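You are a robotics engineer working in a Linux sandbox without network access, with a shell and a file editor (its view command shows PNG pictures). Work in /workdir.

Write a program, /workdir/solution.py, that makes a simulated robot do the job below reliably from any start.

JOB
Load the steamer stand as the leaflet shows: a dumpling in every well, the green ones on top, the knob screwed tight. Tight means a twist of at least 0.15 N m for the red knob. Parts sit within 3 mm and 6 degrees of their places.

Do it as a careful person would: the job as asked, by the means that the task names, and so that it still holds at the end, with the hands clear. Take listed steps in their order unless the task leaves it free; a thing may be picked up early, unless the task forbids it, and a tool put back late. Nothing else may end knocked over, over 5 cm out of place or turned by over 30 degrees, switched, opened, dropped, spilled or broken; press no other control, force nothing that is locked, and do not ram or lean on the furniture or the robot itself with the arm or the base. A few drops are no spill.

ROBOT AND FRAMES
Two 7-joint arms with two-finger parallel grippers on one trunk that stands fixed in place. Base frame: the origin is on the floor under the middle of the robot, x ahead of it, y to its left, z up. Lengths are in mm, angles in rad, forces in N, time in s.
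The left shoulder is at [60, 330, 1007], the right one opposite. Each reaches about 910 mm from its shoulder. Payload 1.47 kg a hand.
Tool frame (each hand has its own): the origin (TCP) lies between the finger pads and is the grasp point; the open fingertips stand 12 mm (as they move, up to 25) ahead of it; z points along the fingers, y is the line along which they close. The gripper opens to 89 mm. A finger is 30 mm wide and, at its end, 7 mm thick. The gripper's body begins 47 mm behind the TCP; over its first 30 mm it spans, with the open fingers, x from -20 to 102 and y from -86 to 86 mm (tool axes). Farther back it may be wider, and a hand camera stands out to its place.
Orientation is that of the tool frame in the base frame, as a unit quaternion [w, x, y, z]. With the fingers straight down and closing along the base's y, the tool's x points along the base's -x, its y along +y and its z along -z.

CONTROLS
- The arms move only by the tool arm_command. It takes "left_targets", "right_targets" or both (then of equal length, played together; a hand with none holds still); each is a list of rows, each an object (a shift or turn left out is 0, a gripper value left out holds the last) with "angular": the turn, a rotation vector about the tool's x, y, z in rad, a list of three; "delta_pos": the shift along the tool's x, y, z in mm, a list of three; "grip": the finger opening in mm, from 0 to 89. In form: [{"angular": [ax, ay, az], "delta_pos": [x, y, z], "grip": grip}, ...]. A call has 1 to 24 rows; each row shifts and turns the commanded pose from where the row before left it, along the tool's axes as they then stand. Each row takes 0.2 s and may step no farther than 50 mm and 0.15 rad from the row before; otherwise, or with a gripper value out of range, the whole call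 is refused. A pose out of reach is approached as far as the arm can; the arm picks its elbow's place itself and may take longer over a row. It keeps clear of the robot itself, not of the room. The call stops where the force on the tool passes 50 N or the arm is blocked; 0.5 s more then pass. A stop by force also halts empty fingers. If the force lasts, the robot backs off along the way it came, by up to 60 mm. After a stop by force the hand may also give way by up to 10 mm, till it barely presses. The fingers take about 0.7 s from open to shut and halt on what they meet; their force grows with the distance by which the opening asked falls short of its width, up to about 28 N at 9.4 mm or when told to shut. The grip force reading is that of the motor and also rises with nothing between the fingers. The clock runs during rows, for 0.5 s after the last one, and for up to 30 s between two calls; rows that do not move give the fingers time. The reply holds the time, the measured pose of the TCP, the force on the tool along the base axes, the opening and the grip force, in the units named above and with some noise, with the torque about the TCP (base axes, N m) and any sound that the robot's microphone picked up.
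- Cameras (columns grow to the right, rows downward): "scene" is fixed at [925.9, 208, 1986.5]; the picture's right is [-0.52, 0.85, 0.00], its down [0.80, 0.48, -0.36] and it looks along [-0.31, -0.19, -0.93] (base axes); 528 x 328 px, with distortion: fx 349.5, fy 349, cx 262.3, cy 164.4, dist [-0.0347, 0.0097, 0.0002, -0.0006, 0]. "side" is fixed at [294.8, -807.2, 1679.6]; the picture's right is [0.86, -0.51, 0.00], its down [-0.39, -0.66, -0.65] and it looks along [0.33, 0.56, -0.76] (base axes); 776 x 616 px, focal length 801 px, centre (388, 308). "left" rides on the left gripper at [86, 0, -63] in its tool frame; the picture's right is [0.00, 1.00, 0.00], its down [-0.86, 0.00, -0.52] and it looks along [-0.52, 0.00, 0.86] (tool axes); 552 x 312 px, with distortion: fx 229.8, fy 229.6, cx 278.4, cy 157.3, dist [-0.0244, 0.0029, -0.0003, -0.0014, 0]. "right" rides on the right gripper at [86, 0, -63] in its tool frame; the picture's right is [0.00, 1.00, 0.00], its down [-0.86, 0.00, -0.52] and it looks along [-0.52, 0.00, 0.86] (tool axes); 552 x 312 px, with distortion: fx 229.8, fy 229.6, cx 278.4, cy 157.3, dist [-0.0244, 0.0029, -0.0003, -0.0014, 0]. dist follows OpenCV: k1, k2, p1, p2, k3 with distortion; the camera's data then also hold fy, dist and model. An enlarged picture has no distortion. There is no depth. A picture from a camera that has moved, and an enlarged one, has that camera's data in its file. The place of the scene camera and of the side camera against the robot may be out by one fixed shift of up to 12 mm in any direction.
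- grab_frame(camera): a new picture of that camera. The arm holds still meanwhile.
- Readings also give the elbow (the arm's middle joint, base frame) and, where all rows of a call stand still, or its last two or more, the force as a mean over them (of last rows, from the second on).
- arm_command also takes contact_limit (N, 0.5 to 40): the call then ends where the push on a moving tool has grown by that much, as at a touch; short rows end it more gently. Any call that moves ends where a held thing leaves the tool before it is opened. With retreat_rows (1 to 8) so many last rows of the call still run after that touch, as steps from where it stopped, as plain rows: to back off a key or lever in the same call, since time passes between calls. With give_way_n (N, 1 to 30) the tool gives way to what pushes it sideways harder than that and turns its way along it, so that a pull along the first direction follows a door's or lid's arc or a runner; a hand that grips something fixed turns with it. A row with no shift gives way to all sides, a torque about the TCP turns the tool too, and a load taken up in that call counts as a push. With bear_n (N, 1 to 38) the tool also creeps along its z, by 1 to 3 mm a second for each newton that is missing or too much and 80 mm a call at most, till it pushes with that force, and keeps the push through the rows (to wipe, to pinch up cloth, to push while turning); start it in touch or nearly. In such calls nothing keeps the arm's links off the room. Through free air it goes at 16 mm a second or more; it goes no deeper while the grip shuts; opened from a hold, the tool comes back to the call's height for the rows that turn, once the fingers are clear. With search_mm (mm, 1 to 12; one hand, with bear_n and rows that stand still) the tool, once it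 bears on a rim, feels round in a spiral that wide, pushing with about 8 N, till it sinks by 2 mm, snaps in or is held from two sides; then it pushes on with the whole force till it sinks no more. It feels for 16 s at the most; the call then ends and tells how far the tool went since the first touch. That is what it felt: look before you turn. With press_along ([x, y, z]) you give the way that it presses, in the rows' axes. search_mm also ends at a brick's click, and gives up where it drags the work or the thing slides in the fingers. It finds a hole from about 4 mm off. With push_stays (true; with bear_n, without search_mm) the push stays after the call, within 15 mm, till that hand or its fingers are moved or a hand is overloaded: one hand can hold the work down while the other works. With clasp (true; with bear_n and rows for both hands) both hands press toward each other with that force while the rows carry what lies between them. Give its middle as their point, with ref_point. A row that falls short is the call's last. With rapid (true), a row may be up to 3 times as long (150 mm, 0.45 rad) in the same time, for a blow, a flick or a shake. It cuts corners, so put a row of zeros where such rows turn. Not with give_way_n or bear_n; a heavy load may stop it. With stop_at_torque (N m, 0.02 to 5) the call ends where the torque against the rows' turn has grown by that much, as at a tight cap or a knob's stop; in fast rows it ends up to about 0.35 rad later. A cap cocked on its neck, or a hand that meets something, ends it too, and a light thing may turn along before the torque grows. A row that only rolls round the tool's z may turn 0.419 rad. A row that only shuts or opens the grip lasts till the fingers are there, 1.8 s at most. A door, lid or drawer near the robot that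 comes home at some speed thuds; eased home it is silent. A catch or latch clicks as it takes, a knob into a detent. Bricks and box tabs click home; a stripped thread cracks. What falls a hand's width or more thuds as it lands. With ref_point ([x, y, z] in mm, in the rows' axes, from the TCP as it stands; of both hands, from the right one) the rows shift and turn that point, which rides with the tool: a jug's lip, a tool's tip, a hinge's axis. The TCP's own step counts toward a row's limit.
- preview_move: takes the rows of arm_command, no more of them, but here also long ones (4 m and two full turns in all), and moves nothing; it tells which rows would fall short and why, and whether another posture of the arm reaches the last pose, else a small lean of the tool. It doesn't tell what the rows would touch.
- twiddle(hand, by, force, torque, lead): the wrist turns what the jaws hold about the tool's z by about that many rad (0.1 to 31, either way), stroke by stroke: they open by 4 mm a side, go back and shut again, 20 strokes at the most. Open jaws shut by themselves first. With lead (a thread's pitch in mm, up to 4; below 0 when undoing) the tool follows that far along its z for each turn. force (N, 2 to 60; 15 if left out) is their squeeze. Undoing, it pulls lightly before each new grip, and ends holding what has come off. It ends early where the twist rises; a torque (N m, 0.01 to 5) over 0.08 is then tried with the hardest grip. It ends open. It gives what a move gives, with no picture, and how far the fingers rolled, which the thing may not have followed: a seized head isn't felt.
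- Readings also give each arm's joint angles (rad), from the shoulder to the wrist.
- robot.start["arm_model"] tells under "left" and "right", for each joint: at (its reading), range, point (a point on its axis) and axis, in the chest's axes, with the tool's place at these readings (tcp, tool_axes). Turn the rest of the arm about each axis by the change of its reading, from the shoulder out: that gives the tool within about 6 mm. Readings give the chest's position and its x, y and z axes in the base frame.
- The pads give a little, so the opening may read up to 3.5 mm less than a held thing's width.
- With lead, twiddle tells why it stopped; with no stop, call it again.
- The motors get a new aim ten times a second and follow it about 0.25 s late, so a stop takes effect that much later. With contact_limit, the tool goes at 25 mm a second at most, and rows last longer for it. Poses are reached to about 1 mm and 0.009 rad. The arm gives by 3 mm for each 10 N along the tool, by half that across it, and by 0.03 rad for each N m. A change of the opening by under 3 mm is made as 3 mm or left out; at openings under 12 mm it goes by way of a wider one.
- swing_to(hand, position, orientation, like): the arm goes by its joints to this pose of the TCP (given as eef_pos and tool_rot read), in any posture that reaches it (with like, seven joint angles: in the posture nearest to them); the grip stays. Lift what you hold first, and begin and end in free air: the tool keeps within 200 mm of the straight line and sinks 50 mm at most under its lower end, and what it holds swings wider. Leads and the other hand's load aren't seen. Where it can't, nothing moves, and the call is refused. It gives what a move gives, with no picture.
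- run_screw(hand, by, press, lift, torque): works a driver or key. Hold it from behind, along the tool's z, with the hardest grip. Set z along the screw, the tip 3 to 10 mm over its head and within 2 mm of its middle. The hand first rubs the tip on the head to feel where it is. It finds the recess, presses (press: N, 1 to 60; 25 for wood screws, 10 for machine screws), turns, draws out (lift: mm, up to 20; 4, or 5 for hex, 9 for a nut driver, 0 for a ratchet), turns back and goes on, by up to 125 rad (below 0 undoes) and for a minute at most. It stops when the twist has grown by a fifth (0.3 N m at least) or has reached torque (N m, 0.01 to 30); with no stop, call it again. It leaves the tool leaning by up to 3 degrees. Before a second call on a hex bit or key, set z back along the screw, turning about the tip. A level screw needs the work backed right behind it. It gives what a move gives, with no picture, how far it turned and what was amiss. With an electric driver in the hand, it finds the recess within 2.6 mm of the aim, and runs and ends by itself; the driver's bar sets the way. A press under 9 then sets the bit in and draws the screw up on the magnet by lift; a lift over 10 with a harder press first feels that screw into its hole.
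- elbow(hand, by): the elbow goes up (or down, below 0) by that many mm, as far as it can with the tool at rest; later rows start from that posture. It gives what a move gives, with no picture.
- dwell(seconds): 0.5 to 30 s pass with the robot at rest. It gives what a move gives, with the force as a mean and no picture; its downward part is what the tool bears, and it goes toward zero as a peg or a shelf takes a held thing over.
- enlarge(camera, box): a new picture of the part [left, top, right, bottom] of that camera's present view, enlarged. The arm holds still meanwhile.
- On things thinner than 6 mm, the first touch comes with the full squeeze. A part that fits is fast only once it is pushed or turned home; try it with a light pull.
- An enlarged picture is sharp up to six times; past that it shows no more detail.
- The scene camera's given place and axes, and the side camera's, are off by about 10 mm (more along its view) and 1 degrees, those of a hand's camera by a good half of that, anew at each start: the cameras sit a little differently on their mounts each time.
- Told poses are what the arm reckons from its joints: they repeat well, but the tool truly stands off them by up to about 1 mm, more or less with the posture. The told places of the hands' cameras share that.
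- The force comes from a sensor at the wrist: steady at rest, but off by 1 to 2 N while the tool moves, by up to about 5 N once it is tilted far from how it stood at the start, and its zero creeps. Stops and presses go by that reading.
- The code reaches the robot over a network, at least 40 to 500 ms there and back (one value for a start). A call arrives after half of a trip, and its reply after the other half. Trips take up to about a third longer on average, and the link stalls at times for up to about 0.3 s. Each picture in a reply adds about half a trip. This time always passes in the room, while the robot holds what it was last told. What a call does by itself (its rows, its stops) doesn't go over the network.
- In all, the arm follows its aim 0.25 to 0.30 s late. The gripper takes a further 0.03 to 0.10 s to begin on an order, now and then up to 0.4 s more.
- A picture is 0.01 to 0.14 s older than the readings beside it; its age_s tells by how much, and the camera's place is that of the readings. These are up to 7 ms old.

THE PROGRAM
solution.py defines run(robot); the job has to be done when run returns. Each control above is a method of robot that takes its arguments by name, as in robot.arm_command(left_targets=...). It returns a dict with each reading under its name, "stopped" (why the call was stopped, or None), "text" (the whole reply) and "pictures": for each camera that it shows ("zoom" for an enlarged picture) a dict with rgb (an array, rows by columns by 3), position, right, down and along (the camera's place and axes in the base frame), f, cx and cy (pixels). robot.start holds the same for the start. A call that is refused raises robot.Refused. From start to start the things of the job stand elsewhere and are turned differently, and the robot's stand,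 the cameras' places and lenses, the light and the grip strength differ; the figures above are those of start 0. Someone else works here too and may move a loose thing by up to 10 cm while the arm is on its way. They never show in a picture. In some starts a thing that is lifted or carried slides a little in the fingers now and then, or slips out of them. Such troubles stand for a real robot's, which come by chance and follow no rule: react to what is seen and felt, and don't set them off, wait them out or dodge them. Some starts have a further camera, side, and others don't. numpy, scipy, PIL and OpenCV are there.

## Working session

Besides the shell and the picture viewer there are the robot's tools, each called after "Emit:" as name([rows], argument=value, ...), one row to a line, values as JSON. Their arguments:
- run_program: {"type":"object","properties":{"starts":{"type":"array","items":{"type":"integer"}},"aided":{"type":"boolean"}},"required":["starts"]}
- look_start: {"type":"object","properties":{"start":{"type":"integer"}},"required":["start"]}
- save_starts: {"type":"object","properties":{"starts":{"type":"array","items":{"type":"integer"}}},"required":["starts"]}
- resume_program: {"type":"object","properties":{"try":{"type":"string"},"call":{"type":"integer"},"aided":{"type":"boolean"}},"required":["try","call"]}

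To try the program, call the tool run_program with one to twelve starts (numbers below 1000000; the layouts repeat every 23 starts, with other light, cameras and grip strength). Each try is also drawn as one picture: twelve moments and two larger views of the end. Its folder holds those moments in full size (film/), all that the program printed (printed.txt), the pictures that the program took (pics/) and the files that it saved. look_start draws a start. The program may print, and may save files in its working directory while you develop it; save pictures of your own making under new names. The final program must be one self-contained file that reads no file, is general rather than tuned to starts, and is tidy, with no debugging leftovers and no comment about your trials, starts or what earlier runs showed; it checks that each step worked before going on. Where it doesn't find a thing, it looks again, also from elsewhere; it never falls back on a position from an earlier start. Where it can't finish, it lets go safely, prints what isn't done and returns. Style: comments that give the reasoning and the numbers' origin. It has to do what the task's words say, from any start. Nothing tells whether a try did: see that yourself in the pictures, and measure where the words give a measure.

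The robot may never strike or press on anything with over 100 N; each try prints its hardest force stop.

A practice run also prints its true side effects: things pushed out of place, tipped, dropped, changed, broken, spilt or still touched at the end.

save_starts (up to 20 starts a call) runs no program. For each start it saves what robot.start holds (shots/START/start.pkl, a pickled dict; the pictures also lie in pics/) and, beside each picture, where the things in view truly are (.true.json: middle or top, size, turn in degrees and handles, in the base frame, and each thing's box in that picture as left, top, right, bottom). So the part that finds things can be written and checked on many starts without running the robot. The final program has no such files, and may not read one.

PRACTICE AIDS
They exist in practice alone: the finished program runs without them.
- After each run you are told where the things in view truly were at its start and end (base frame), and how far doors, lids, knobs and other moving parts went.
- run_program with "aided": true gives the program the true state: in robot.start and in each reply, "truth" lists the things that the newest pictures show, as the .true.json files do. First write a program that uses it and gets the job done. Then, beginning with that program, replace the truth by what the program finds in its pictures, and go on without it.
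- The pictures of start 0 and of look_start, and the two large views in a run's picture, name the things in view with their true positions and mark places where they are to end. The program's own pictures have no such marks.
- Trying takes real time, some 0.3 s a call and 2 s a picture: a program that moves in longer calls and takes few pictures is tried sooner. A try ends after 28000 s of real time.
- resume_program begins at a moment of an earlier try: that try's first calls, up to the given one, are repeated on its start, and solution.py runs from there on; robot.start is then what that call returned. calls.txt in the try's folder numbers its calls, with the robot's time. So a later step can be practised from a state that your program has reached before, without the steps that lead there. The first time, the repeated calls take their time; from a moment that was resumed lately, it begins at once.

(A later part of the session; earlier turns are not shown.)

```bash
cd /workdir && ls && wc -l src/*.py && cat src/a_basics.py src/b_arm.py
```

```text
dev
pics
runs
shots
solution.py
src
start0
tmp
tools_montage.py
   105 src/a_basics.py
   237 src/b_arm.py
   192 src/c_camera.py
   307 src/d_shapes.py
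   234 src/e_scene.py
   207 src/f_plan.py
   634 src/g_job.py
  1916 total
"""Load the steamer stand as the leaflet shows and screw its knob tight.

Leaflet: short spacer, plate, 4 wheat dumplings, long spacer, plate, 4 wheat dumplings, long spacer,
plate, 4 green dumplings, short spacer, knob.  The tiers stand well above well.

Everything is found with the two hand cameras.  Lengths are in mm and in the base frame unless a name
or a comment says otherwise.
"""
import math
from dataclasses import dataclass, replace
from functools import cached_property
from itertools import islice

import cv2
import numpy as np
from scipy import ndimage
from scipy.optimize import least_squares
from scipy.spatial import cKDTree
from scipy.spatial.transform import Rotation
import pickle, time, traceback  #DBG
np.set_printoptions(precision=2, suppress=True, linewidth=200)  #DBG
LOG = []  #DBG
def dbg(*a, **k):  #DBG
    with open('dbg.txt' if 'solution' in str(globals().get('__file__', 'solution')) and __name__ != 'sol' else '/dev/stdout', 'a') as f: print(*a, **k, file=f)  #DBG

# ----------------------------------------------------------------------------------------------
# Sizes, measured by triangulation in enlarged hand-camera pictures
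# ----------------------------------------------------------------------------------------------
CLOTH_Z = 759.0        # the table's top
BOARD_Z = 769.0        # the long wooden board on it
ROD_TOP = BOARD_Z + 169.0      # the stand's rod, threaded at the top
HUB = 7.5              # a plate's thickness at its hub, where it lies between two spacers

UP = np.array([0.0, 0.0, 1.0])
DOWN = np.diag([-1.0, 1.0, -1.0])            # fingers straight down, camera towards -x


class Failure(Exception):
    """The job cannot be carried on."""


class Trouble(Exception):
    """A step went wrong in a way that a fresh look and another attempt may mend."""


class Lost(Trouble):
    """Something is not where it was last seen."""


class Stuck(Trouble):
    """A joint has come to its end."""


class Slipped(Lost):
    """A part has left the fingers."""


def turn(axis, degrees):
    """Rotation matrix (or a stack of them) about an axis."""
    return Rotation.from_rotvec(np.multiply.outer(np.radians(degrees), np.asarray(axis, float))).as_matrix()


def unit(v):
    v = np.asarray(v, float)
    return v / np.maximum(np.linalg.norm(v, axis=-1, keepdims=True), 1e-9)


def heading(degrees):
    a = np.radians(degrees)
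    return np.stack([np.cos(a), np.sin(a), np.zeros_like(a)], -1)


def bearing(v):
    return np.degrees(np.arctan2(v[..., 1], v[..., 0]))


def wrap(degrees, period=360.0):
    return (degrees + period / 2) % period - period / 2


def tilt_of(axis):
    return np.degrees(np.arccos(np.clip(np.asarray(axis)[..., 2], -1, 1)))


def swing(axis):
    """The shortest rotation that takes the vertical to this axis."""
    axis = np.asarray(axis, float)
    pivot = unit(np.cross(UP, axis) + [1e-7, 0, 0])
    return Rotation.from_rotvec(pivot * np.radians(tilt_of(axis))[..., None]).as_matrix()


def attitude(yaw, pitch=0.0):
    """Tool orientation.  The camera stands towards yaw + 180; with pitch > 0 its side goes down."""
    return turn(UP, yaw) @ DOWN @ turn((0, -1, 0), pitch)


def apply(R, v):
    """R @ v for stacks of matrices and vectors."""
    return (R @ np.asarray(v, float)[..., None])[..., 0]


def ring(radius, count, start=0.0):
    return radius * heading(start + np.arange(count) * 360.0 / count)


# ----------------------------------------------------------------------------------------------
# The gripper's shape (tool frame) and the arms' motion
# ----------------------------------------------------------------------------------------------
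def fingertip(gap):
    """Tool z of the fingertips: they swing on 55 mm links, from 25 at the most to 12 when wide open."""
    return math.sqrt(55.0 ** 2 - (gap / 2 - 9.3) ** 2) - 30.0


def finger_boxes(gap):
    """Both fingers with their links, as rows of x, y and z limits."""
    y, z = gap / 2, fingertip(gap)
    one = [(-16, 16, y, y + 6.5, z - 41, z),           # pad and blade
           (-9, 9, y + 6.5, y + 14, z - 50, z - 8),    # backing
           (-14, 14, y, y + 19, z - 70, z - 39),       # knuckle
           (-8, 8, y, y + 35, -80, z - 50),            # outer link
           (-8, 8, y, y + 52, -85, z - 60)]
    return np.array(one + [(a, b, -d, -c, e, f) for a, b, c, d, e, f in one], float)


def corners(boxes):
    return np.stack([boxes[..., [i, 2 + j, 4 + k]] for i in (0, 1) for j in (0, 1) for k in (0, 1)], -2)


BODY_BOXES = np.array([(-23, 23, -53, 53, -77, -47), (-31, 31, -53, 53, -110, -77),
                       (-39, 39, -55, 50, -200, -110), (-48, 48, -48, 48, -300, -190),
                       (-57, -33, -19, 19, -125, -82),                                   # counterweight
                       (76, 104, -22, 22, -100, -63), (90, 114, -22, 22, -102, -75),     # camera
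                       (38, 80, -9, 9, -132, -95)], float)                               # its bracket


def hand_boxes(gap):
    return np.concatenate([finger_boxes(gap), BODY_BOXES])


class Arm:
    """One arm.  Rows shift the commanded pose, so that pose is tracked here in p and R."""

    # From arm_model: joint 6 lies 247 mm behind the TCP and 76 mm aside, at most 649 mm from the shoulder.
    WRIST_BACK, WRIST_ASIDE, STRETCH = 247.0, 76.0, 649.0

    def __init__(self, robot, name):
        self.robot, self.name = robot, name
        self.side = 1 if name == "left" else -1
        self.shoulder = np.array(robot.start["chest position"]) + robot.start["arm_model"][name]["point"][0]
        self.read(robot.start)
        self.p, self.R = self.at, self.at_R
        self.rest = np.array([560.0, self.side * 600, 1030])      # above everything, where the other arm never comes
        self.opening = 89.0
        self.held = None       # the part in the fingers, in the tool frame
        self.way_out = None    # while it works among things, the place to which it can safely draw back
        self.camera = Camera(self)

    def read(self, reply):
        get = lambda key: reply[f"{self.name}_{key}"]
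        w, x, y, z = get("tool_rot")
        self.at, self.at_R = np.array(get("eef_pos"), float), Rotation.from_quat([x, y, z, w]).as_matrix()
        self.force, self.torque = np.array(get("wrist_force"), float), np.array(get("ft_torque"), float)
        self.gap, self.squeeze = get("finger_gap"), get("grasp_force")
        self.joints, self.elbow = np.array(get("joint angles")), np.array(get("elbow"))
        self.clock = reply["clock"]  #DBG
        if reply.get("truth"): LOG.append(('truth', reply["truth"]))  #DBG
        return reply

    # ---- what the arm can do ----
    def wrist(self, p, R):
        """Joint 6's place with the arm at its longest, for one pose or a stack of them."""
        z = R[..., 2]
        foot = p - self.WRIST_BACK * z
        to_shoulder = self.shoulder - foot
        return foot + self.WRIST_ASIDE * unit(to_shoulder - (to_shoulder * z).sum(-1, keepdims=True) * z)

    def slack(self, p, R):
        """How much of the arm's length is left over."""
        return self.STRETCH - np.linalg.norm(self.wrist(p, R) - self.shoulder, axis=-1)

    def tucked(self, p, R):
        """These places, drawn in towards the shoulder where they are out of reach."""
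        for _ in range(3):
            p = p + unit((self.shoulder - p) * [1, 1, 0]) * np.maximum(3 - self.slack(p, R), 0)[..., None]
        return p

    def clear_of_trunk(self, wrist):
        return (wrist[..., 0] > 230) & (np.linalg.norm(wrist - self.shoulder, axis=-1) > 270)

    def twist(self, p, R):
        """The tool's roll in degrees, 0..360.  Joint 7 ends at 0 and 360, where the camera faces the shoulder."""
        level = np.swapaxes(swing(-R[..., 2]), -1, -2) @ R
        return (bearing(-level[..., 0]) - bearing(p - self.shoulder)) % 360

    def roll_room(self, p, R):
        """Degrees left before joint 7's end, reckoned both from above and along the tool."""
        to_shoulder = apply(np.swapaxes(R, -1, -2), self.shoulder - p)
        return np.minimum(abs(wrap(self.twist(p, R))), abs(bearing(to_shoulder)))

    def present_twist(self):
        """The commanded twist, on the side of joint 7's end where the joint really is."""
        by_joint = 180 + self.side * math.degrees(self.joints[6])
        return by_joint + wrap(self.twist(self.p, self.R) - by_joint)

    def sweep(self, start, twist, p, R):
        """Poses from start (a pose with this twist) to p, R, rolling the way round that joint 7 allows."""
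        p0, R0 = start
        lean0, lean1 = (Rotation.from_matrix(swing(-r[:, 2])).as_rotvec() for r in (R0, R))
        roll = self.twist(p, R) - twist
        count = math.ceil(max(np.linalg.norm(p - p0) / 22, abs(roll) / 4, np.linalg.norm(lean1 - lean0) / 0.07, 1))
        t = np.arange(1, count + 1) / count
        ps = p0 + np.outer(t, p - p0)
        yaws = twist + roll * t + bearing(ps - self.shoulder)
        return ps, Rotation.from_rotvec(lean0 + np.outer(t, lean1 - lean0)).as_matrix() @ attitude(yaws)

    # ---- moving ----
    def send(self, rows, **options):
        """Play rows, 24 to a call.  True if they ended at a touch that was asked for."""
        for i in range(0, len(rows), 24):
            reply = self.read(self.robot.arm_command(**{self.name + "_targets": rows[i:i + 24]}, **options))
            if reply["stopped"] or "out of reach" in reply["text"]:
                dbg('   !!', self.name, str(reply["stopped"])[:110], [l[:150] for l in reply["text"].split('\n') if 'out of reach' in l], self.at, self.force)  #DBG
                self.p, self.R = self.at, self.at_R
                if "as much as was asked" in str(reply["stopped"]):
                    return True
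                if "left the tool" not in str(reply["stopped"]):
                    raise Trouble(reply["stopped"]) if reply["stopped"] else Stuck("a pose was out of reach")
                # Fingers that rebound from their aim set this stop off as well.
                if self.held and not self.grips():
                    self.held = None
                    raise Slipped("a part slipped out of the fingers")
                if any("delta_pos" in row for row in rows):
                    raise Trouble("the arm halted, but nothing has slipped")
        return False

    def follow(self, ps, Rs, step=49.0, rest=0, grip=None, **options):
        """Run through these poses in rows of at most `step` mm and 0.149 rad, then `rest` still rows."""
        ps, Rs = np.array([self.p, *ps]), Rotation.from_matrix([self.R, *Rs])
        turns = (Rs[:-1].inv() * Rs[1:]).as_rotvec()
        cost = np.maximum(np.linalg.norm(np.diff(ps, axis=0), axis=1) / step, np.linalg.norm(turns, axis=1) / 0.149)
        along = np.r_[0, np.cumsum(cost + 1e-9)]
        rows = []
        for t in np.linspace(0, along[-1], math.ceil(along[-1]) + 1)[1:]:
            i = min(np.searchsorted(along, t), len(cost)) - 1
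            part = (t - along[i]) / (along[i + 1] - along[i])
            p, R = ps[i] + part * (ps[i + 1] - ps[i]), (Rs[i] * Rotation.from_rotvec(part * turns[i])).as_matrix()
            rows.append({"delta_pos": (self.R.T @ (p - self.p)).tolist(),
                         "angular": Rotation.from_matrix(self.R.T @ R).as_rotvec().tolist()})
            self.p, self.R = p, R
        if grip is not None:
            rows[0]["grip"] = self.opening = float(grip)
        return self.send(rows + [{}] * rest, **options)

    def line(self, p, R=None, **options):
        return self.follow([p], [self.R if R is None else R], **options)

    def settle(self):
        """In some postures the arm stays 3 or 4 mm short of its aim.  Its readings show that, so make it up."""
        dbg('   settle', self.at - self.p, end=' ')  #DBG
        for _ in range(2):
            if np.linalg.norm(self.at - self.p) > 0.7:
                aim, self.p = self.p, self.at
                self.line(aim, rest=1)
                dbg(self.at - self.p, end=' ')  #DBG
        dbg()  #DBG

    def creep(self, p, step=2.5, limit=3.5):
        """Feel the way to p; False if something is in the way.  The moving sensor errs by up to 2 N,
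        so a touch counts only if it comes again at the same place."""
        way, touched = unit(p - self.p), None
        while self.line(p, step=step, contact_limit=limit):
            if touched is not None and (self.at - touched) @ way < 2:
                return False
            touched = self.at
            self.line(touched - 3 * way)
        return True

    def fly(self, p, R):
        """Straight to a pose, or as near to it as the arm reaches; for heights where nothing stands."""
        ps, Rs = self.sweep((self.p, self.R), self.present_twist(), self.tucked(p, R), R)
        self.follow(self.tucked(ps, Rs), Rs, rest=2)
        self.lift_elbow()

    def lift_elbow(self):
        """The elbow drifts sideways as the hand moves about, which in time winds joint 1 up to its end."""
        if 0.4 < abs(self.joints[2]) < 2.7:
            self.read(self.robot.elbow(hand=self.name, by=150))

    @property
    def parked(self):
        return np.linalg.norm(self.p - self.rest) < 5

    def retire(self):
        """From a safe height to the resting place, and into the posture that arm_model gives for it."""
        try:
            if not self.parked:
                self.fly(self.rest, attitude(180))
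        except Stuck:      # a swing may sink by 50 mm and turn the hand over
            self.line(self.tucked(np.r_[self.p[:2], 1120], self.R))
        if abs(self.joints[2]) > 0.4 or not self.parked:
            self.read(self.robot.swing_to(hand=self.name, position=self.rest.tolist(), orientation=[0, 1, 0, 0],
                                          like=[-0.5, 0.27, 0, 1.53, 0, 1.34, -0.5]))
            self.p, self.R = self.at, self.at_R

    def grip(self, opening):
        self.opening = float(opening)
        self.send([{"grip": self.opening}])

    def see_held(self):
        """How the part sits in the fingers now (it may have slid, and a plate droops); None if it isn't seen."""
        kind, guess = self.held.kind, self.held.carried(self.at, self.at_R)
        if kind is PLATE:
            view = self.camera.shoot([0, 60, 300, 312] if self.held.centre[1] < 0 else [252, 60, 552, 312])
            fit = fit_vents([view], guess, (5, 3, 8, 8, 8), 16)
            found = fit.match >= 8
        else:
            view = self.camera.shoot_at(guess.centre, max(kind.radius, kind.height / 2) + 10)
            squash = 1 - self.gap / (2 * kind.radius) if kind in DUMPLINGS else 0
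            guess.frame = (np.eye(3) - squash * np.outer(self.at_R[:, 1], self.at_R[:, 1])) @ guess.frame
            fit = fit_outline([view], guess, (3, 0.4, 3, 6), axes=self.at_R)
            fit.frame = swing(unit(fit.axis))
            found = fit.match > 0.4
        held = fit.seen_from(self.at, self.at_R)
        dbg('  held', held.centre, 'moved', held.centre - self.held.centre, 'turn', np.degrees(np.cross(self.held.axis, held.axis)), round(fit.match, 2), self.gap, off(fit)); LOG.append(('fit', 'held', [view.n], pack(fit), true(fit)))  #DBG
        return held if found else None

    def grips(self):
        """Whether the fingers, once at rest, are closed on the part that they should hold."""
        squeeze = np.mean([self.read(self.robot.dwell(seconds=0.5))[self.name + "_grasp_force"] for _ in range(2)])
        if abs(self.gap - GRIPS[self.held.kind].width) > 4:
            return False
        # Empty fingers read up to 0.5 N, and at times a dumpling reads no more.
        return squeeze > 1 or self.see_held() is not None

    def boxes(self, gap):
        """The hand at this gap, with what it holds."""
        if self.held is None:
            return hand_boxes(gap)
        shell = self.held.place(self.held.kind.shell)
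        return np.vstack([hand_boxes(gap), np.c_[shell.min(0), shell.max(0)].ravel()])
```

```bash
cd /workdir && cat src/c_camera.py src/d_shapes.py
```

```text
# ----------------------------------------------------------------------------------------------
# Hand cameras
# ----------------------------------------------------------------------------------------------
CAMERA_LEAN = 31.14    # degrees by which a hand camera looks towards its fingers
CAMERA_AXES = turn((0, -1, 0), CAMERA_LEAN) @ turn(UP, 90)      # right, down and along in the tool frame
PAD_GIVE = 1.5         # the fingers stand about this much farther apart than the gap reads
TONE_WEIGHTS = np.float32([2, 2, 1])       # hue tells more of an edge than brightness does


class View:
    """An enlarged (hence undistorted) picture and the true pose of the camera that took it."""

    def __init__(self, picture, camera, gap):
        self.picture, self.camera = picture, camera
        self.rgb = cv2.GaussianBlur(picture["rgb"].astype(np.float32), (0, 0), 0.7)
        self.f = picture["f"]
        self.centre = np.array([picture["cx"], picture["cy"]]) - 0.5        # in array indices
        self.size = np.array(self.rgb.shape[1::-1])
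        told = np.column_stack([picture["right"], picture["down"], picture["along"]])
        tool_R = Rotation.from_matrix(told @ CAMERA_AXES.T).as_matrix()
        tool_p = np.array(picture["position"]) - tool_R @ camera.told_place
        self.C, self.A = tool_p + tool_R @ camera.place, tool_R @ camera.axes
        self.covered = np.zeros(self.rgb.shape[:2], np.float32)
        for box in finger_boxes(gap + PAD_GIVE) + [-2, 2, -0.5, 0.5, 0, 0.5]:
            self.cover(tool_p + corners(box) @ tool_R.T)

    def project(self, points):
        d = (points - self.C) @ self.A
        return self.centre + self.f * d[..., :2] / np.maximum(d[..., 2:], 1.0)

    def rays(self, uv):
        d = (np.asarray(uv, float) - self.centre) / self.f
        return np.concatenate([d, np.ones_like(d[..., :1])], -1) @ self.A.T

    def at_height(self, uv, z):
        d = self.rays(uv)
        return self.C + d * (z - self.C[2]) / np.minimum(d[..., 2:], -1e-3)

    def scale(self, point):
        """Pixels per mm at this point."""
        return self.f / np.maximum((point - self.C) @ self.A[:, 2], 1.0)

    def holds(self, uv, border=0.0):
        return ((uv >= border) & (uv <= self.size - 1 - border)).all(-1)

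    def shows(self, uv, border=3.0):
        """Which of these pixels lie in the picture and are not known to be covered."""
        return self.holds(uv, border) & (sample(self.covered, uv) < 0.5)

    def cover(self, points):
        """Leave out what lies behind a convex body."""
        if len(points):
            cv2.fillConvexPoly(self.covered, cv2.convexHull(np.clip(self.project(points), -3e4, 3e4).astype(np.int32)), 1)

    @cached_property
    def raw_tone(self):
        red, green, blue = np.moveaxis(np.log(self.rgb + 4), -1, 0)
        return np.dstack([red - green, blue - green, green])

    @cached_property
    def tone(self):
        """Log of red/green, of blue/green and of green, each less the board's: free of cast and exposure."""
        return self.raw_tone - self.camera.tint.astype(np.float32)

    @cached_property
    def contrast(self):
        """Change of tone across two pixels."""
        steps = [cv2.Sobel(self.raw_tone, -1, *d, scale=0.25) * TONE_WEIGHTS for d in ((1, 0), (0, 1))]
        return np.sqrt((np.square(steps)).sum((0, 3)))


def sample(image, uv):
    """Bilinear values of an image at pixel places of any shape."""
    flat = uv.reshape(-1, 2).astype(np.float32)
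    padded = np.pad(flat, ((0, 256 - len(flat) % 256), (0, 0))).reshape(-1, 256, 2)       # remap wants a picture
    values = cv2.remap(image, padded, None, cv2.INTER_LINEAR, borderMode=cv2.BORDER_REPLICATE)
    return values.reshape(-1, *image.shape[2:])[:len(flat)].reshape(uv.shape[:-1] + image.shape[2:])


def peak_place(values, places, width):
    """Sub-sample place of the highest peak in each row, from the peak's upper half."""
    top = values.argmax(-1)[..., None]
    weight = np.clip(values - 0.5 * values.max(-1, keepdims=True), 0, None)
    weight = weight * (abs(np.arange(values.shape[-1]) - top) <= width) + 1e-9
    return (weight * places).sum(-1) / weight.sum(-1)


class Camera:
    """A hand camera.  It sits some 6 mm and 0.6 degrees off its told pose, far too much for threading
    a part onto the rod, so its true pose is worked out from the outlines of the fingers."""

    WIDTH, HEIGHT = 552, 312

    def __init__(self, arm):
        self.arm = arm
        self.lens = arm.robot.start["pictures"][arm.name]
        self.told_place = np.array([86.2, 0.0, -63.3])
        self.place, self.axes = self.told_place, CAMERA_AXES
        self.tint = np.array([0.3, -0.3, 4.4])      # the board's tone, until it has been measured

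    def shoot(self, box):
        box = np.clip(np.round(box), 0, [self.WIDTH, self.HEIGHT] * 2).astype(int).tolist()
        reply = self.arm.robot.enlarge(camera=self.arm.name, box=box)
        picture = reply["pictures"]["zoom"]
        if reply.get("truth"): LOG.append(('truth', reply["truth"]))  #DBG
        view = View(picture, self, self.arm.gap)
        view.n = sum(1 for e in LOG if e[0] == 'pic'); LOG.append(('pic', dict(hand=self.arm.name, gap=self.arm.gap, told=self.told_place, place=self.place, axes=self.axes, tint=self.tint, clock=self.arm.clock, joints=self.arm.joints, at=self.arm.at, aim=self.arm.p, by=traceback.extract_stack(limit=4)[0].name + '/' + traceback.extract_stack(limit=3)[0].name + '/' + traceback.extract_stack(limit=2)[0].name)))  #DBG
        return view

    def sight(self, point, p, R):
        """With the tool in this pose: a point in the camera's axes, and its pixel in the whole view."""
        d = (R.T @ (point - p) - self.place) @ self.axes
        return d, np.array([self.lens["cx"], self.lens["cy"]]) + self.lens["f"] * d[:2] / d[2]

    def shoot_at(self, point, radius):
        """A picture of all within `radius` of a point."""
        d, middle = self.sight(point, self.arm.at, self.arm.at_R)
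        half = np.clip(self.lens["f"] * radius * np.linalg.norm(d) / d[2] ** 2, 24, 155)
        middle = np.clip(middle, half, np.array([self.WIDTH, self.HEIGHT]) - half)
        return self.shoot(np.r_[middle - half, middle + half])

    def pose_for(self, point, distance, yaw, slant):
        """Tool pose that looks at a point from this far, `slant` degrees off the vertical."""
        R = attitude(yaw, np.asarray(slant) - CAMERA_LEAN)
        return point - distance * apply(R, self.axes[:, 2]) - apply(R, self.place), R

    @staticmethod
    def finger_edges(shut, side):
        """Points on one finger's outline (tool frame), the edges' directions and their outward sides."""
        edges = [((15, 2.6, 0), (15, 5.2, 0), (0, 0, 1), 5),                           # tip
                 ((17.4, 5.95, -4), (17.4, 5.95, -12 if shut else -9), (0, 1, 0), 8)]  # blade
        if shut:
            edges += [((9.1, 12.85, -15), (9.1, 12.85, -36), (0, 1, 0), 20)]           # backing
        else:
            edges += [((10, 0, 0), (-10, 0, 0), (0, -1, 0), 12),                       # pad's end
                      ((-14.5, 0, -5), (-14.5, 0, -28), (0, -1, 0), 20)]               # pad's far side
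        origin = np.array([0, 0, 23.15] if shut else [0, 44.43, 10.97])
        rows = [(origin + point, np.subtract(b, a), out) for a, b, out, n in edges for point in np.linspace(a, b, n)]
        return np.swapaxes(np.array(rows) * [1, side, 1], 0, 1)

    def calibrate(self):
        """Fit the camera's pose to the open and the shut fingers.  False if they don't stand out here."""
        arm = self.arm
        arm.grip(0)
        shut = self.shoot([200, 170, 356, 270])
        self.told_place = arm.at_R.T @ (shut.picture["position"] - arm.at)
        arm.grip(89)
        views = [(shut, True, -1), (shut, True, 1),
                 (self.shoot([60, 180, 230, 312]), False, -1), (self.shoot([326, 180, 496, 312]), False, 1)]
        return self.fit_fingers(views)

    def fit_fingers(self, views):
        def pixels(view, points, x):
            d = (points - x[..., None, :3]) @ Rotation.from_rotvec(x.reshape(-1, 6)[0, 3:]).as_matrix() @ CAMERA_AXES
            return view.centre + view.f * d[..., :2] / d[..., 2:]

        def outline(view, edges, x):
            points, along, out = edges
            uv = pixels(view, points, x)
            normal = unit((pixels(view, points + 0.01 * along, x) - uv)[:, ::-1] * [1, -1])
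            return uv, normal * np.sign(((pixels(view, points + 0.1 * out, x) - uv) * normal).sum(1))[:, None]

        views = [(view, view.rgb.mean(2), self.finger_edges(shut, side)) for view, shut, side in views]
        # First the shift alone, on a grid: the fingers are darker than whatever lies behind them.
        x = np.r_[self.told_place, 0, 0, 0]
        grid = x + np.pad(np.mgrid[-18:19:1.2, -18:19:1.2, -18:19:1.2].reshape(3, -1).T, ((0, 0), (0, 3)))
        score = 0
        for view, grey, edges in views:
            normal, uv, dim = outline(view, edges, x)[1][::2], pixels(view, edges[0][::2], grid), np.log(grey + 15)
            score = score + np.clip(sample(dim, uv + 6 * normal) - sample(dim, uv - 6 * normal), 0, 0.5).sum(1)
        x = grid[score.argmax()]
        # Then all six degrees of freedom, on edges sought ever closer to the model's.
        for reach in (12, 12, 8, 5, 4):
            found = []
            for view, grey, edges in views:
                uv, normal = outline(view, edges, x)
                t = np.arange(-reach, reach + 0.1, 0.25)
                profile = sample(grey, uv[:, None] + t[:, None] * normal[:, None])
                rise = profile[:, 4:] - profile[:, :-4]
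                offset = peak_place(rise / (profile[:, :-4] + 30) if reach > 5 else rise, t[2:-2], 9)
                good = (rise.max(1) > 4) & view.holds(uv, 8)
                found.append((view, edges[0][good], (uv + offset[:, None] * normal)[good], normal[good]))
            if min(len(points) for _, points, _, _ in found) < 12:
                return False
            fit = least_squares(lambda x: np.concatenate([((pixels(v, P, x) - uv) * n).sum(1) for v, P, uv, n in found]),
                                x, loss="soft_l1", f_scale=0.3, x_scale=[1, 1, 1, 0.01, 0.01, 0.01])
            x = fit.x
        self.place, self.axes = x[:3], Rotation.from_rotvec(x[3:]).as_matrix() @ CAMERA_AXES
        dbg('calib', self.arm.name, x[:3] - self.told_place, np.degrees(x[3:]), (abs(fit.fun) < 0.8).sum(), len(fit.fun), self.told_place)  #DBG
        return (abs(fit.fun) < 0.8).sum() >= 100        # of 156 points


# ----------------------------------------------------------------------------------------------
# The parts, and how their outlines are fitted to pictures
# ----------------------------------------------------------------------------------------------
# Colours, as tests on View.tone: a is redness, b blueness and l lightness, all 0 for the board.
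def is_wheat(a, b, l):
    return (a > -0.27) & (a < -0.09) & (a + b > -0.10) & (a + b < 0.08) & (l > -0.7)


def is_green(a, b, l):
    return (a < -0.33) & (a + b < -0.40)


def is_brass(a, b, l):
    return (b < -0.42) & (a > -0.22) & (a < 0.45)


def is_black(a, b, l):
    return (l < -0.05) & (b > 0.19) & (a < -0.12) & (a + b > -0.03) | (l < -1.2) & (a + b > -0.2) & (a < 0.3)


def is_red(a, b, l):
    return (a > 0.40) & (b < 0.30 + 0.15 * a)


def is_steel(a, b, l):
    return (a < -0.13) & (b > 0.15) & (a + b > -0.07) & (l > -0.2)


def is_cloth(a, b, l):
    return (a < -0.10) & (a > -0.40) & (a + b < -0.06)


def is_wood(a, b, l):
    return (a > -0.13) & (a < 0.22) & (abs(b) < 0.30)


def lathe(profile, spacing=6.0):
    """Points about this far apart on the surface that a profile sweeps round the z axis."""
    steps = [np.linspace(a, b, math.ceil(math.dist(a, b) / spacing), endpoint=False) for a, b in zip(profile, profile[1:])]
    return np.concatenate([ring(r, max(round(2 * math.pi * r / spacing), 1)) + UP * h
                           for r, h in [*np.concatenate(steps), profile[-1]]])


@dataclass(eq=False)
class Kind:
    """A part of round section.  Each piece is a convex profile of (radius, height) pairs."""
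    name: str
    pieces: list
    colour: object = None
    trust: tuple = (0.25, -0.25)       # what a mm of its colour, and of another, counts towards being inside

    def __post_init__(self):
        self.radius, self.height = np.concatenate(self.pieces).max(0)
        self.rings = [np.concatenate([ring(r, 48) + UP * (h - self.height / 2) for r, h in piece])
                      for piece in self.pieces]
        self.shell = np.concatenate([lathe([(0, piece[0][1]), *piece, (0, piece[-1][1])])
                                     for piece in self.pieces]) - UP * self.height / 2


BUN = [[(14, 0), (17.4, 4.7), (18.8, 10.6), (17.7, 17), (14.4, 22.6), (7.9, 27), (0, 29)]]
WHEAT, GREEN = Kind("wheat dumpling", BUN, is_wheat, (0.04, -0.08)), Kind("green dumpling", BUN, is_green)
SHORT = Kind("short spacer", [[(10, 0), (10, 22)]], is_black, (0.15, 0.0))      # their sides mirror the board
LONG = Kind("long spacer", [[(10, 0), (10, 38)]], is_brass, (0.15, 0.0))
KNOB = Kind("knob", [[(10.4, 0), (10.4, 17)], [(15.7, 17), (15.7, 28.5), (14.4, 30)]], is_red)
PLATE = Kind("plate", [[(73, 17)]], is_steel)      # the rim alone: the wall below it mirrors the table
FOOT = Kind("stand", [[(63.5, 5), (0, 12)]], is_steel)
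ROD = Kind("rod", [[(4, 0), (4, 28.7), (2.8, 30)]])                    # its top 30 mm
DUMPLINGS, SPACERS = (WHEAT, GREEN), (SHORT, LONG)
WELLS = ring(43, 4) + UP * (4 - PLATE.height / 2)                      # their floors, from a plate's centre
VENTS = np.array([well + ring(8, 6, bearing(well)) for well in WELLS])  # six dark holes in each
PLATE.shell = np.concatenate([lathe([(71, 0), (73.5, 17), (70, 17), (69, 5)]), lathe([(11, HUB), (6, HUB)]),
                              *(well + UP * PLATE.height / 2 + ring(21, 22) + UP * 4 for well in WELLS)]) - UP * PLATE.height / 2
FOOT.shell = np.concatenate([lathe([(64, 5), (10, 12)], 8), lathe([(4.2, 12), (4.2, 169)], 5)]) - UP * FOOT.height / 2


@dataclass(eq=False)
class Thing:
    kind: Kind
    centre: np.ndarray         # half way up its axis
    frame: np.ndarray          # z is its axis
    match: float = 0.0         # the share of its outline that the pictures bore out
    sure: bool = False         # whether it is known which way up it lies
    misses: int = 0            # how often the hand has failed to take it
    moves: int = 0             # how often it has been set aside

    @property
    def axis(self):
        return self.frame[:, 2]

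    def place(self, points):
        return self.centre + points @ self.frame.T

    def carried(self, p, R):
        """Where it is in the base frame, if it is given in a frame of this pose."""
        return replace(self, centre=p + R @ self.centre, frame=R @ self.frame)

    def seen_from(self, p, R):
        return self.carried(-R.T @ p, R.T)

    def moved(self, x, match=0.0):
        """Shifted by x[:3] and turned by the rotation vector x[3:]."""
        return replace(self, centre=self.centre + x[:3], frame=Rotation.from_rotvec(x[3:]).as_matrix() @ self.frame, match=match)

    def bottom(self):
        return self.place(self.kind.shell)[:, 2].min()


def standing(kind, point, floor, yaw=0.0):
    return Thing(kind, np.r_[point[:2], floor + kind.height / 2], turn(UP, yaw))


def outline(view, thing, count=72):
    """Visible points on a thing's silhouette: in space, in the picture, and their outward normals."""
    hulls, rows = [], []
    for rings in thing.kind.rings:
        points = thing.place(rings)
        uv = view.project(points)
        order = cv2.convexHull(uv.astype(np.float32), returnPoints=False)[:, 0]
        hulls.append(np.c_[points, uv][np.r_[order, order[0]]])
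    loops = list(hulls)
    facing = unit(view.C - thing.centre) @ thing.axis
    if thing.kind in (SHORT, LONG, ROD) and abs(facing) > 0.65:      # a flat end's rim stands out all round
        end = slice(-48, None) if facing > 0 else slice(0, 48)
        order = cv2.convexHull(uv[end].astype(np.float32), returnPoints=False)[:, 0]
        loops.append(np.c_[points, uv][end][np.r_[order, order[0]]])
    for hull in loops:
        steps = np.diff(hull, axis=0)
        along = np.r_[0, np.cumsum(np.hypot(steps[:, 3], steps[:, 4]) + 1e-6)]
        t = (np.arange(count) + 0.5) / count * along[-1]
        i = np.searchsorted(along, t) - 1
        row = np.c_[hull[i] + steps[i] * ((t - along[i]) / np.diff(along)[i])[:, None], unit(steps[i][:, [4, 3]] * [1, -1])]
        for other in hulls if len(hulls) > 1 else []:
            if other is not hull:
                contour = other[:, 3:].astype(np.float32)
                row = row[[cv2.pointPolygonTest(contour, tuple(uv), True) < -1 for uv in row[:, 3:5]]]
        rows.append(row)
    rows = np.concatenate(rows)
    rows = rows[view.shows(rows[:, 3:5])]
    return rows[:, :3], rows[:, 3:5], rows[:, 5:]


def seek_edges(view, kind, uv, normal, scale, reach):
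    """Along each normal, the likeliest edge within `reach` mm: its offset in mm and its strength, 0..1."""
    t = np.arange(-math.ceil(reach * scale) - 3, math.ceil(reach * scale) + 3.1, 0.5)
    lines = uv[:, None] + t[:, None] * normal[:, None]
    aside = normal[:, None, ::-1] * [1, -1]
    tone = sum(sample(view.tone, lines + k * aside) for k in (-1, 0, 1)) / 3
    step = np.linalg.norm((tone[:, 4:] - tone[:, :-4]) * TONE_WEIGHTS, axis=-1)
    strength, t = step / (step + 0.15), t[2:-2]
    score = strength - 0.1 * abs(t) / (reach * scale) - 9 * (abs(t) > reach * scale)
    if kind.colour:
        inside = kind.colour(*np.moveaxis(tone[:, 2:-2], -1, 0))
        score += np.cumsum(np.where(inside, *kind.trust), 1) * 0.5 / scale
    if kind is WHEAT:      # it is as pale as flour and cloth, but smooth: its edge is the first from inside
        score[:, 7:] -= np.maximum.accumulate(strength, 1)[:, :-7]
    best = score.argmax(1)
    near = abs(np.arange(len(t)) - best[:, None]) <= 4
    # Halfway up a step is found in plain intensities; logarithms would pull it towards the dark side.
    plain = sample(view.rgb, lines)
    rise = np.linalg.norm(plain[:, 3:-1] - plain[:, 1:-3], axis=-1)
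    return peak_place(rise * near, t, 4) / scale, (strength * near).max(1)


def fit_outline(views, guess, slack, reaches=(6, 4, 2, 1.2), tolerance=0.6, axes=np.eye(3)):
    """Move and tilt a thing until its silhouettes lie on the pictures' edges.

    `slack` says how far it may plausibly be from the guess: mm along the three axes, then degrees of tilt."""
    thing = replace(guess, match=0.0)
    firmness = np.eye(6) / math.radians(slack[3]) ** 2
    firmness[:3, :3] = axes / np.square(slack[:3]) @ axes.T
    for reach in reaches:
        rows, offsets, weights = [], [], []
        for view in views:
            points, uv, normal = outline(view, thing)
            if len(uv) >= 12:
                scale = float(view.scale(thing.centre))
                offset, strength = seek_edges(view, thing.kind, uv, normal, scale, reach)
                out = np.c_[normal, -((uv - view.centre) * normal).sum(1) / view.f] @ view.A.T
                out *= (view.scale(points) / scale)[:, None]
                rows.append(np.c_[out, np.cross(points - thing.centre, out)])
                offsets.append(offset)
                weights.append(np.clip((strength - 0.2) / 0.2, 0, 1))
        if not rows:
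            return thing
        rows, offsets, weights = map(np.concatenate, (rows, offsets, weights))
        strayed = np.r_[thing.centre - guess.centre, np.cross(guess.axis, thing.axis)]
        x = np.zeros(6)
        for spread in np.maximum(reach * np.array([1, 0.5, 0.3, 0.2, 0.2]), 0.3):
            w = weights / (1 + ((offsets - rows @ x) / spread) ** 2) ** 2       # edge points err by about 1 mm
            x = np.linalg.solve(rows.T @ (w[:, None] * rows) + firmness + np.diag([0, 0, 0, 3, 3, 3]),
                                rows.T @ (w * offsets) - firmness @ strayed)
        thing = thing.moved(x, (weights / (1 + ((offsets - rows @ x) / tolerance) ** 4)).mean())
    return thing


def best_loop(scores):
    """One column in each row of a table that closes on itself, so that scores are high and jumps small."""
    jumps, total, steps = np.arange(-6, 7), 0 * scores[0], []
    for row in np.vstack([scores] * 3):       # three laps, so that the middle one joins up
        options = np.array([np.roll(total, jump) - 0.012 * jump ** 2 for jump in jumps])
        steps.append(jumps[options.argmax(0)])
        total = options.max(0) + row
    path = [total.argmax()]
    for step in steps[:0:-1]:
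        path.append((path[-1] - step[path[-1]]) % len(total))
    return np.array(path[::-1][len(scores):2 * len(scores)])


def tangent_planes(view, centre):
    """Trace a dumpling within 5 mm of `centre`.  Returns the normals of planes that touch it and pass
    through the camera, and how far they lie from `centre`."""
    sight, radii = unit(centre - view.C), np.arange(10, 25, 0.1)
    rays = ring(1, 120) @ swing(sight).T
    points = centre + radii[:, None] * rays[:, None]
    tone = np.mean([sample(view.tone, view.project(points + aside * np.cross(sight, rays)[:, None]))
                    for aside in np.linspace(-0.4, 0.4, 5)], 0)
    step = np.linalg.norm((np.roll(tone, 2, 1) - np.roll(tone, -2, 1)) * TONE_WEIGHTS, axis=-1)
    shown = view.shows(view.project(points))
    strength = step / (step + 0.1) * shown * (abs(radii - 17.5) < 7.2)
    # Its inside is smooth, so an edge counts less if another lies between it and the middle.
    inner = np.maximum.accumulate(strength * (radii > 12), 1)
    path = best_loop(strength - 0.5 * np.pad(inner, ((0, 0), (8, 0)))[:, :-8])
    seen = ndimage.minimum_filter1d(shown[np.arange(len(rays)), path], 5, mode="wrap")
    extent = (rays[seen] @ rays[seen].T * radii[path[seen]]).max(1, initial=0)
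    normals = unit(rays[seen] - np.outer(extent / np.linalg.norm(centre - view.C), sight))
    return normals, normals @ (view.C - centre)


def weigh_axes(view, centre, axes):
    """How well a dumpling with each of these axes matches its silhouette (0..1), and where its centre then is."""
    normals, extents = tangent_planes(view, centre)
    if len(normals) < 40:
        return np.zeros(len(axes)), np.tile(centre, (len(axes), 1))
    rises = np.linspace(-1, 1, 801)
    support = (np.c_[np.sqrt(1 - rises ** 2), rises] @ (np.array(BUN[0]) - [0, WHEAT.height / 2]).T).max(1)
    excess, sight = extents - np.interp(axes @ normals.T, rises, support), unit(centre - view.C)
    fits = np.ones_like(excess)
    for _ in range(4):      # the shift is free, as arm and camera err by more than the shapes differ
        firmness = np.einsum("ak,ki,kj->aij", fits ** 2, normals, normals) + 0.3 * np.outer(sight, sight)
        shifts = apply(np.linalg.inv(firmness), (fits ** 2 * excess) @ normals)
        fits = 1 / (1 + ((excess - shifts @ normals.T) / 0.4) ** 2)
    return fits.mean(1), centre + shifts


def fit_part(view, guess, slack):
    """A small part's place from one close view, its height and the way it lies being known."""
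    fit = fit_outline([view], guess, (slack, slack, 0.3, 0.3))
    if guess.kind in DUMPLINGS:        # round shapes are traced more truly than they are fitted
        (match,), (centre,) = weigh_axes(view, fit.centre, fit.axis[None])
        fit = replace(fit, centre=view.at_height(view.project(centre), guess.centre[2]), match=match)
    return fit if coloured_share([view], fit) > 0.3 else replace(fit, match=0.0)


def coloured_share(views, thing):
    """How much of the thing's inside has its kind's colour."""
    shares = []
    for view in views:
        uv = outline(view, thing)[1]
        middle = view.project(thing.centre)
        uv = np.concatenate([middle + k * (uv - middle) for k in (0.6, 0.7, 0.8)])
        uv = uv[view.shows(uv)]
        smooth = sample(view.contrast, uv) < 0.08 + 0.08 / view.scale(thing.centre)
        shares.append(thing.kind.colour(*sample(view.tone, uv).T) & (smooth | (thing.kind is not WHEAT)))
    return np.concatenate(shares + [[False]]).mean()


def dark_spots(view, scale):
    """Centres of the spots that are of a vent's size (2.4 mm) and darker than all round them."""
    grey = view.rgb.mean(2)
    around = cv2.morphologyEx(grey, cv2.MORPH_CLOSE, disc(2.5 * scale))
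    dark = 1 - grey / (around + 1)
    count, labels, stats, _ = cv2.connectedComponentsWithStats((dark > 0.2).astype(np.uint8))
    size, area = stats[:, 2:4].max(1) / scale, stats[:, 4] / scale ** 2
    keep = np.nonzero((area > 0.5) & (size < 5) & (np.arange(count) > 0))[0]
    return np.reshape(ndimage.center_of_mass(dark - 0.15, labels, keep), (-1, 2))[:, ::-1]


def fit_vents(views, guess, slack, reach=12.0):
    """Fit a plate's pose to its vents, sought within `reach` mm of the guess.  Its match is their count.

    `slack`: mm along x, y and z, degrees of tilt and of yaw."""
    pairs = []
    for view in views:
        spots = dark_spots(view, float(view.scale(guess.centre)))
        for vents in VENTS if len(spots) >= 4 else []:
            uv, scale = view.project(guess.place(vents)), view.scale(guess.place(vents[0]))
            shifts = (spots[:, None] - uv).reshape(-1, 2)
            shifts = shifts[np.linalg.norm(shifts, axis=1) < reach * scale]
            if len(shifts):
                miss, nearest = cKDTree(spots).query(uv + shifts[:, None])
                best = np.minimum(miss, 2 * scale).sum(1).argmin()
                hit = miss[best] < 2 * scale
                if hit.sum() >= 4:          # a hexagon that is off by one side shares two corners only
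                    pairs.append((view, vents[hit], spots[nearest[best, hit]], scale))
    if not pairs:
        return replace(guess, match=0)
    firmness = 1 / np.r_[slack[:3], np.radians([slack[3], slack[3], slack[4]])]
    errors = lambda x: np.concatenate([(v.project(guess.moved(x).place(P)) - uv) / s for v, P, uv, s in pairs])
    x = least_squares(lambda x: np.r_[errors(x).ravel(), 0.3 * firmness * x], np.zeros(6), loss="soft_l1",
                      f_scale=0.3, x_scale=[1, 1, 1, 0.02, 0.02, 0.02]).x
    return guess.moved(x, (np.linalg.norm(errors(x), axis=1) < 1.2).sum())


def disc(radius):
    return cv2.getStructuringElement(cv2.MORPH_ELLIPSE, (2 * max(round(radius), 1) + 1,) * 2)
```

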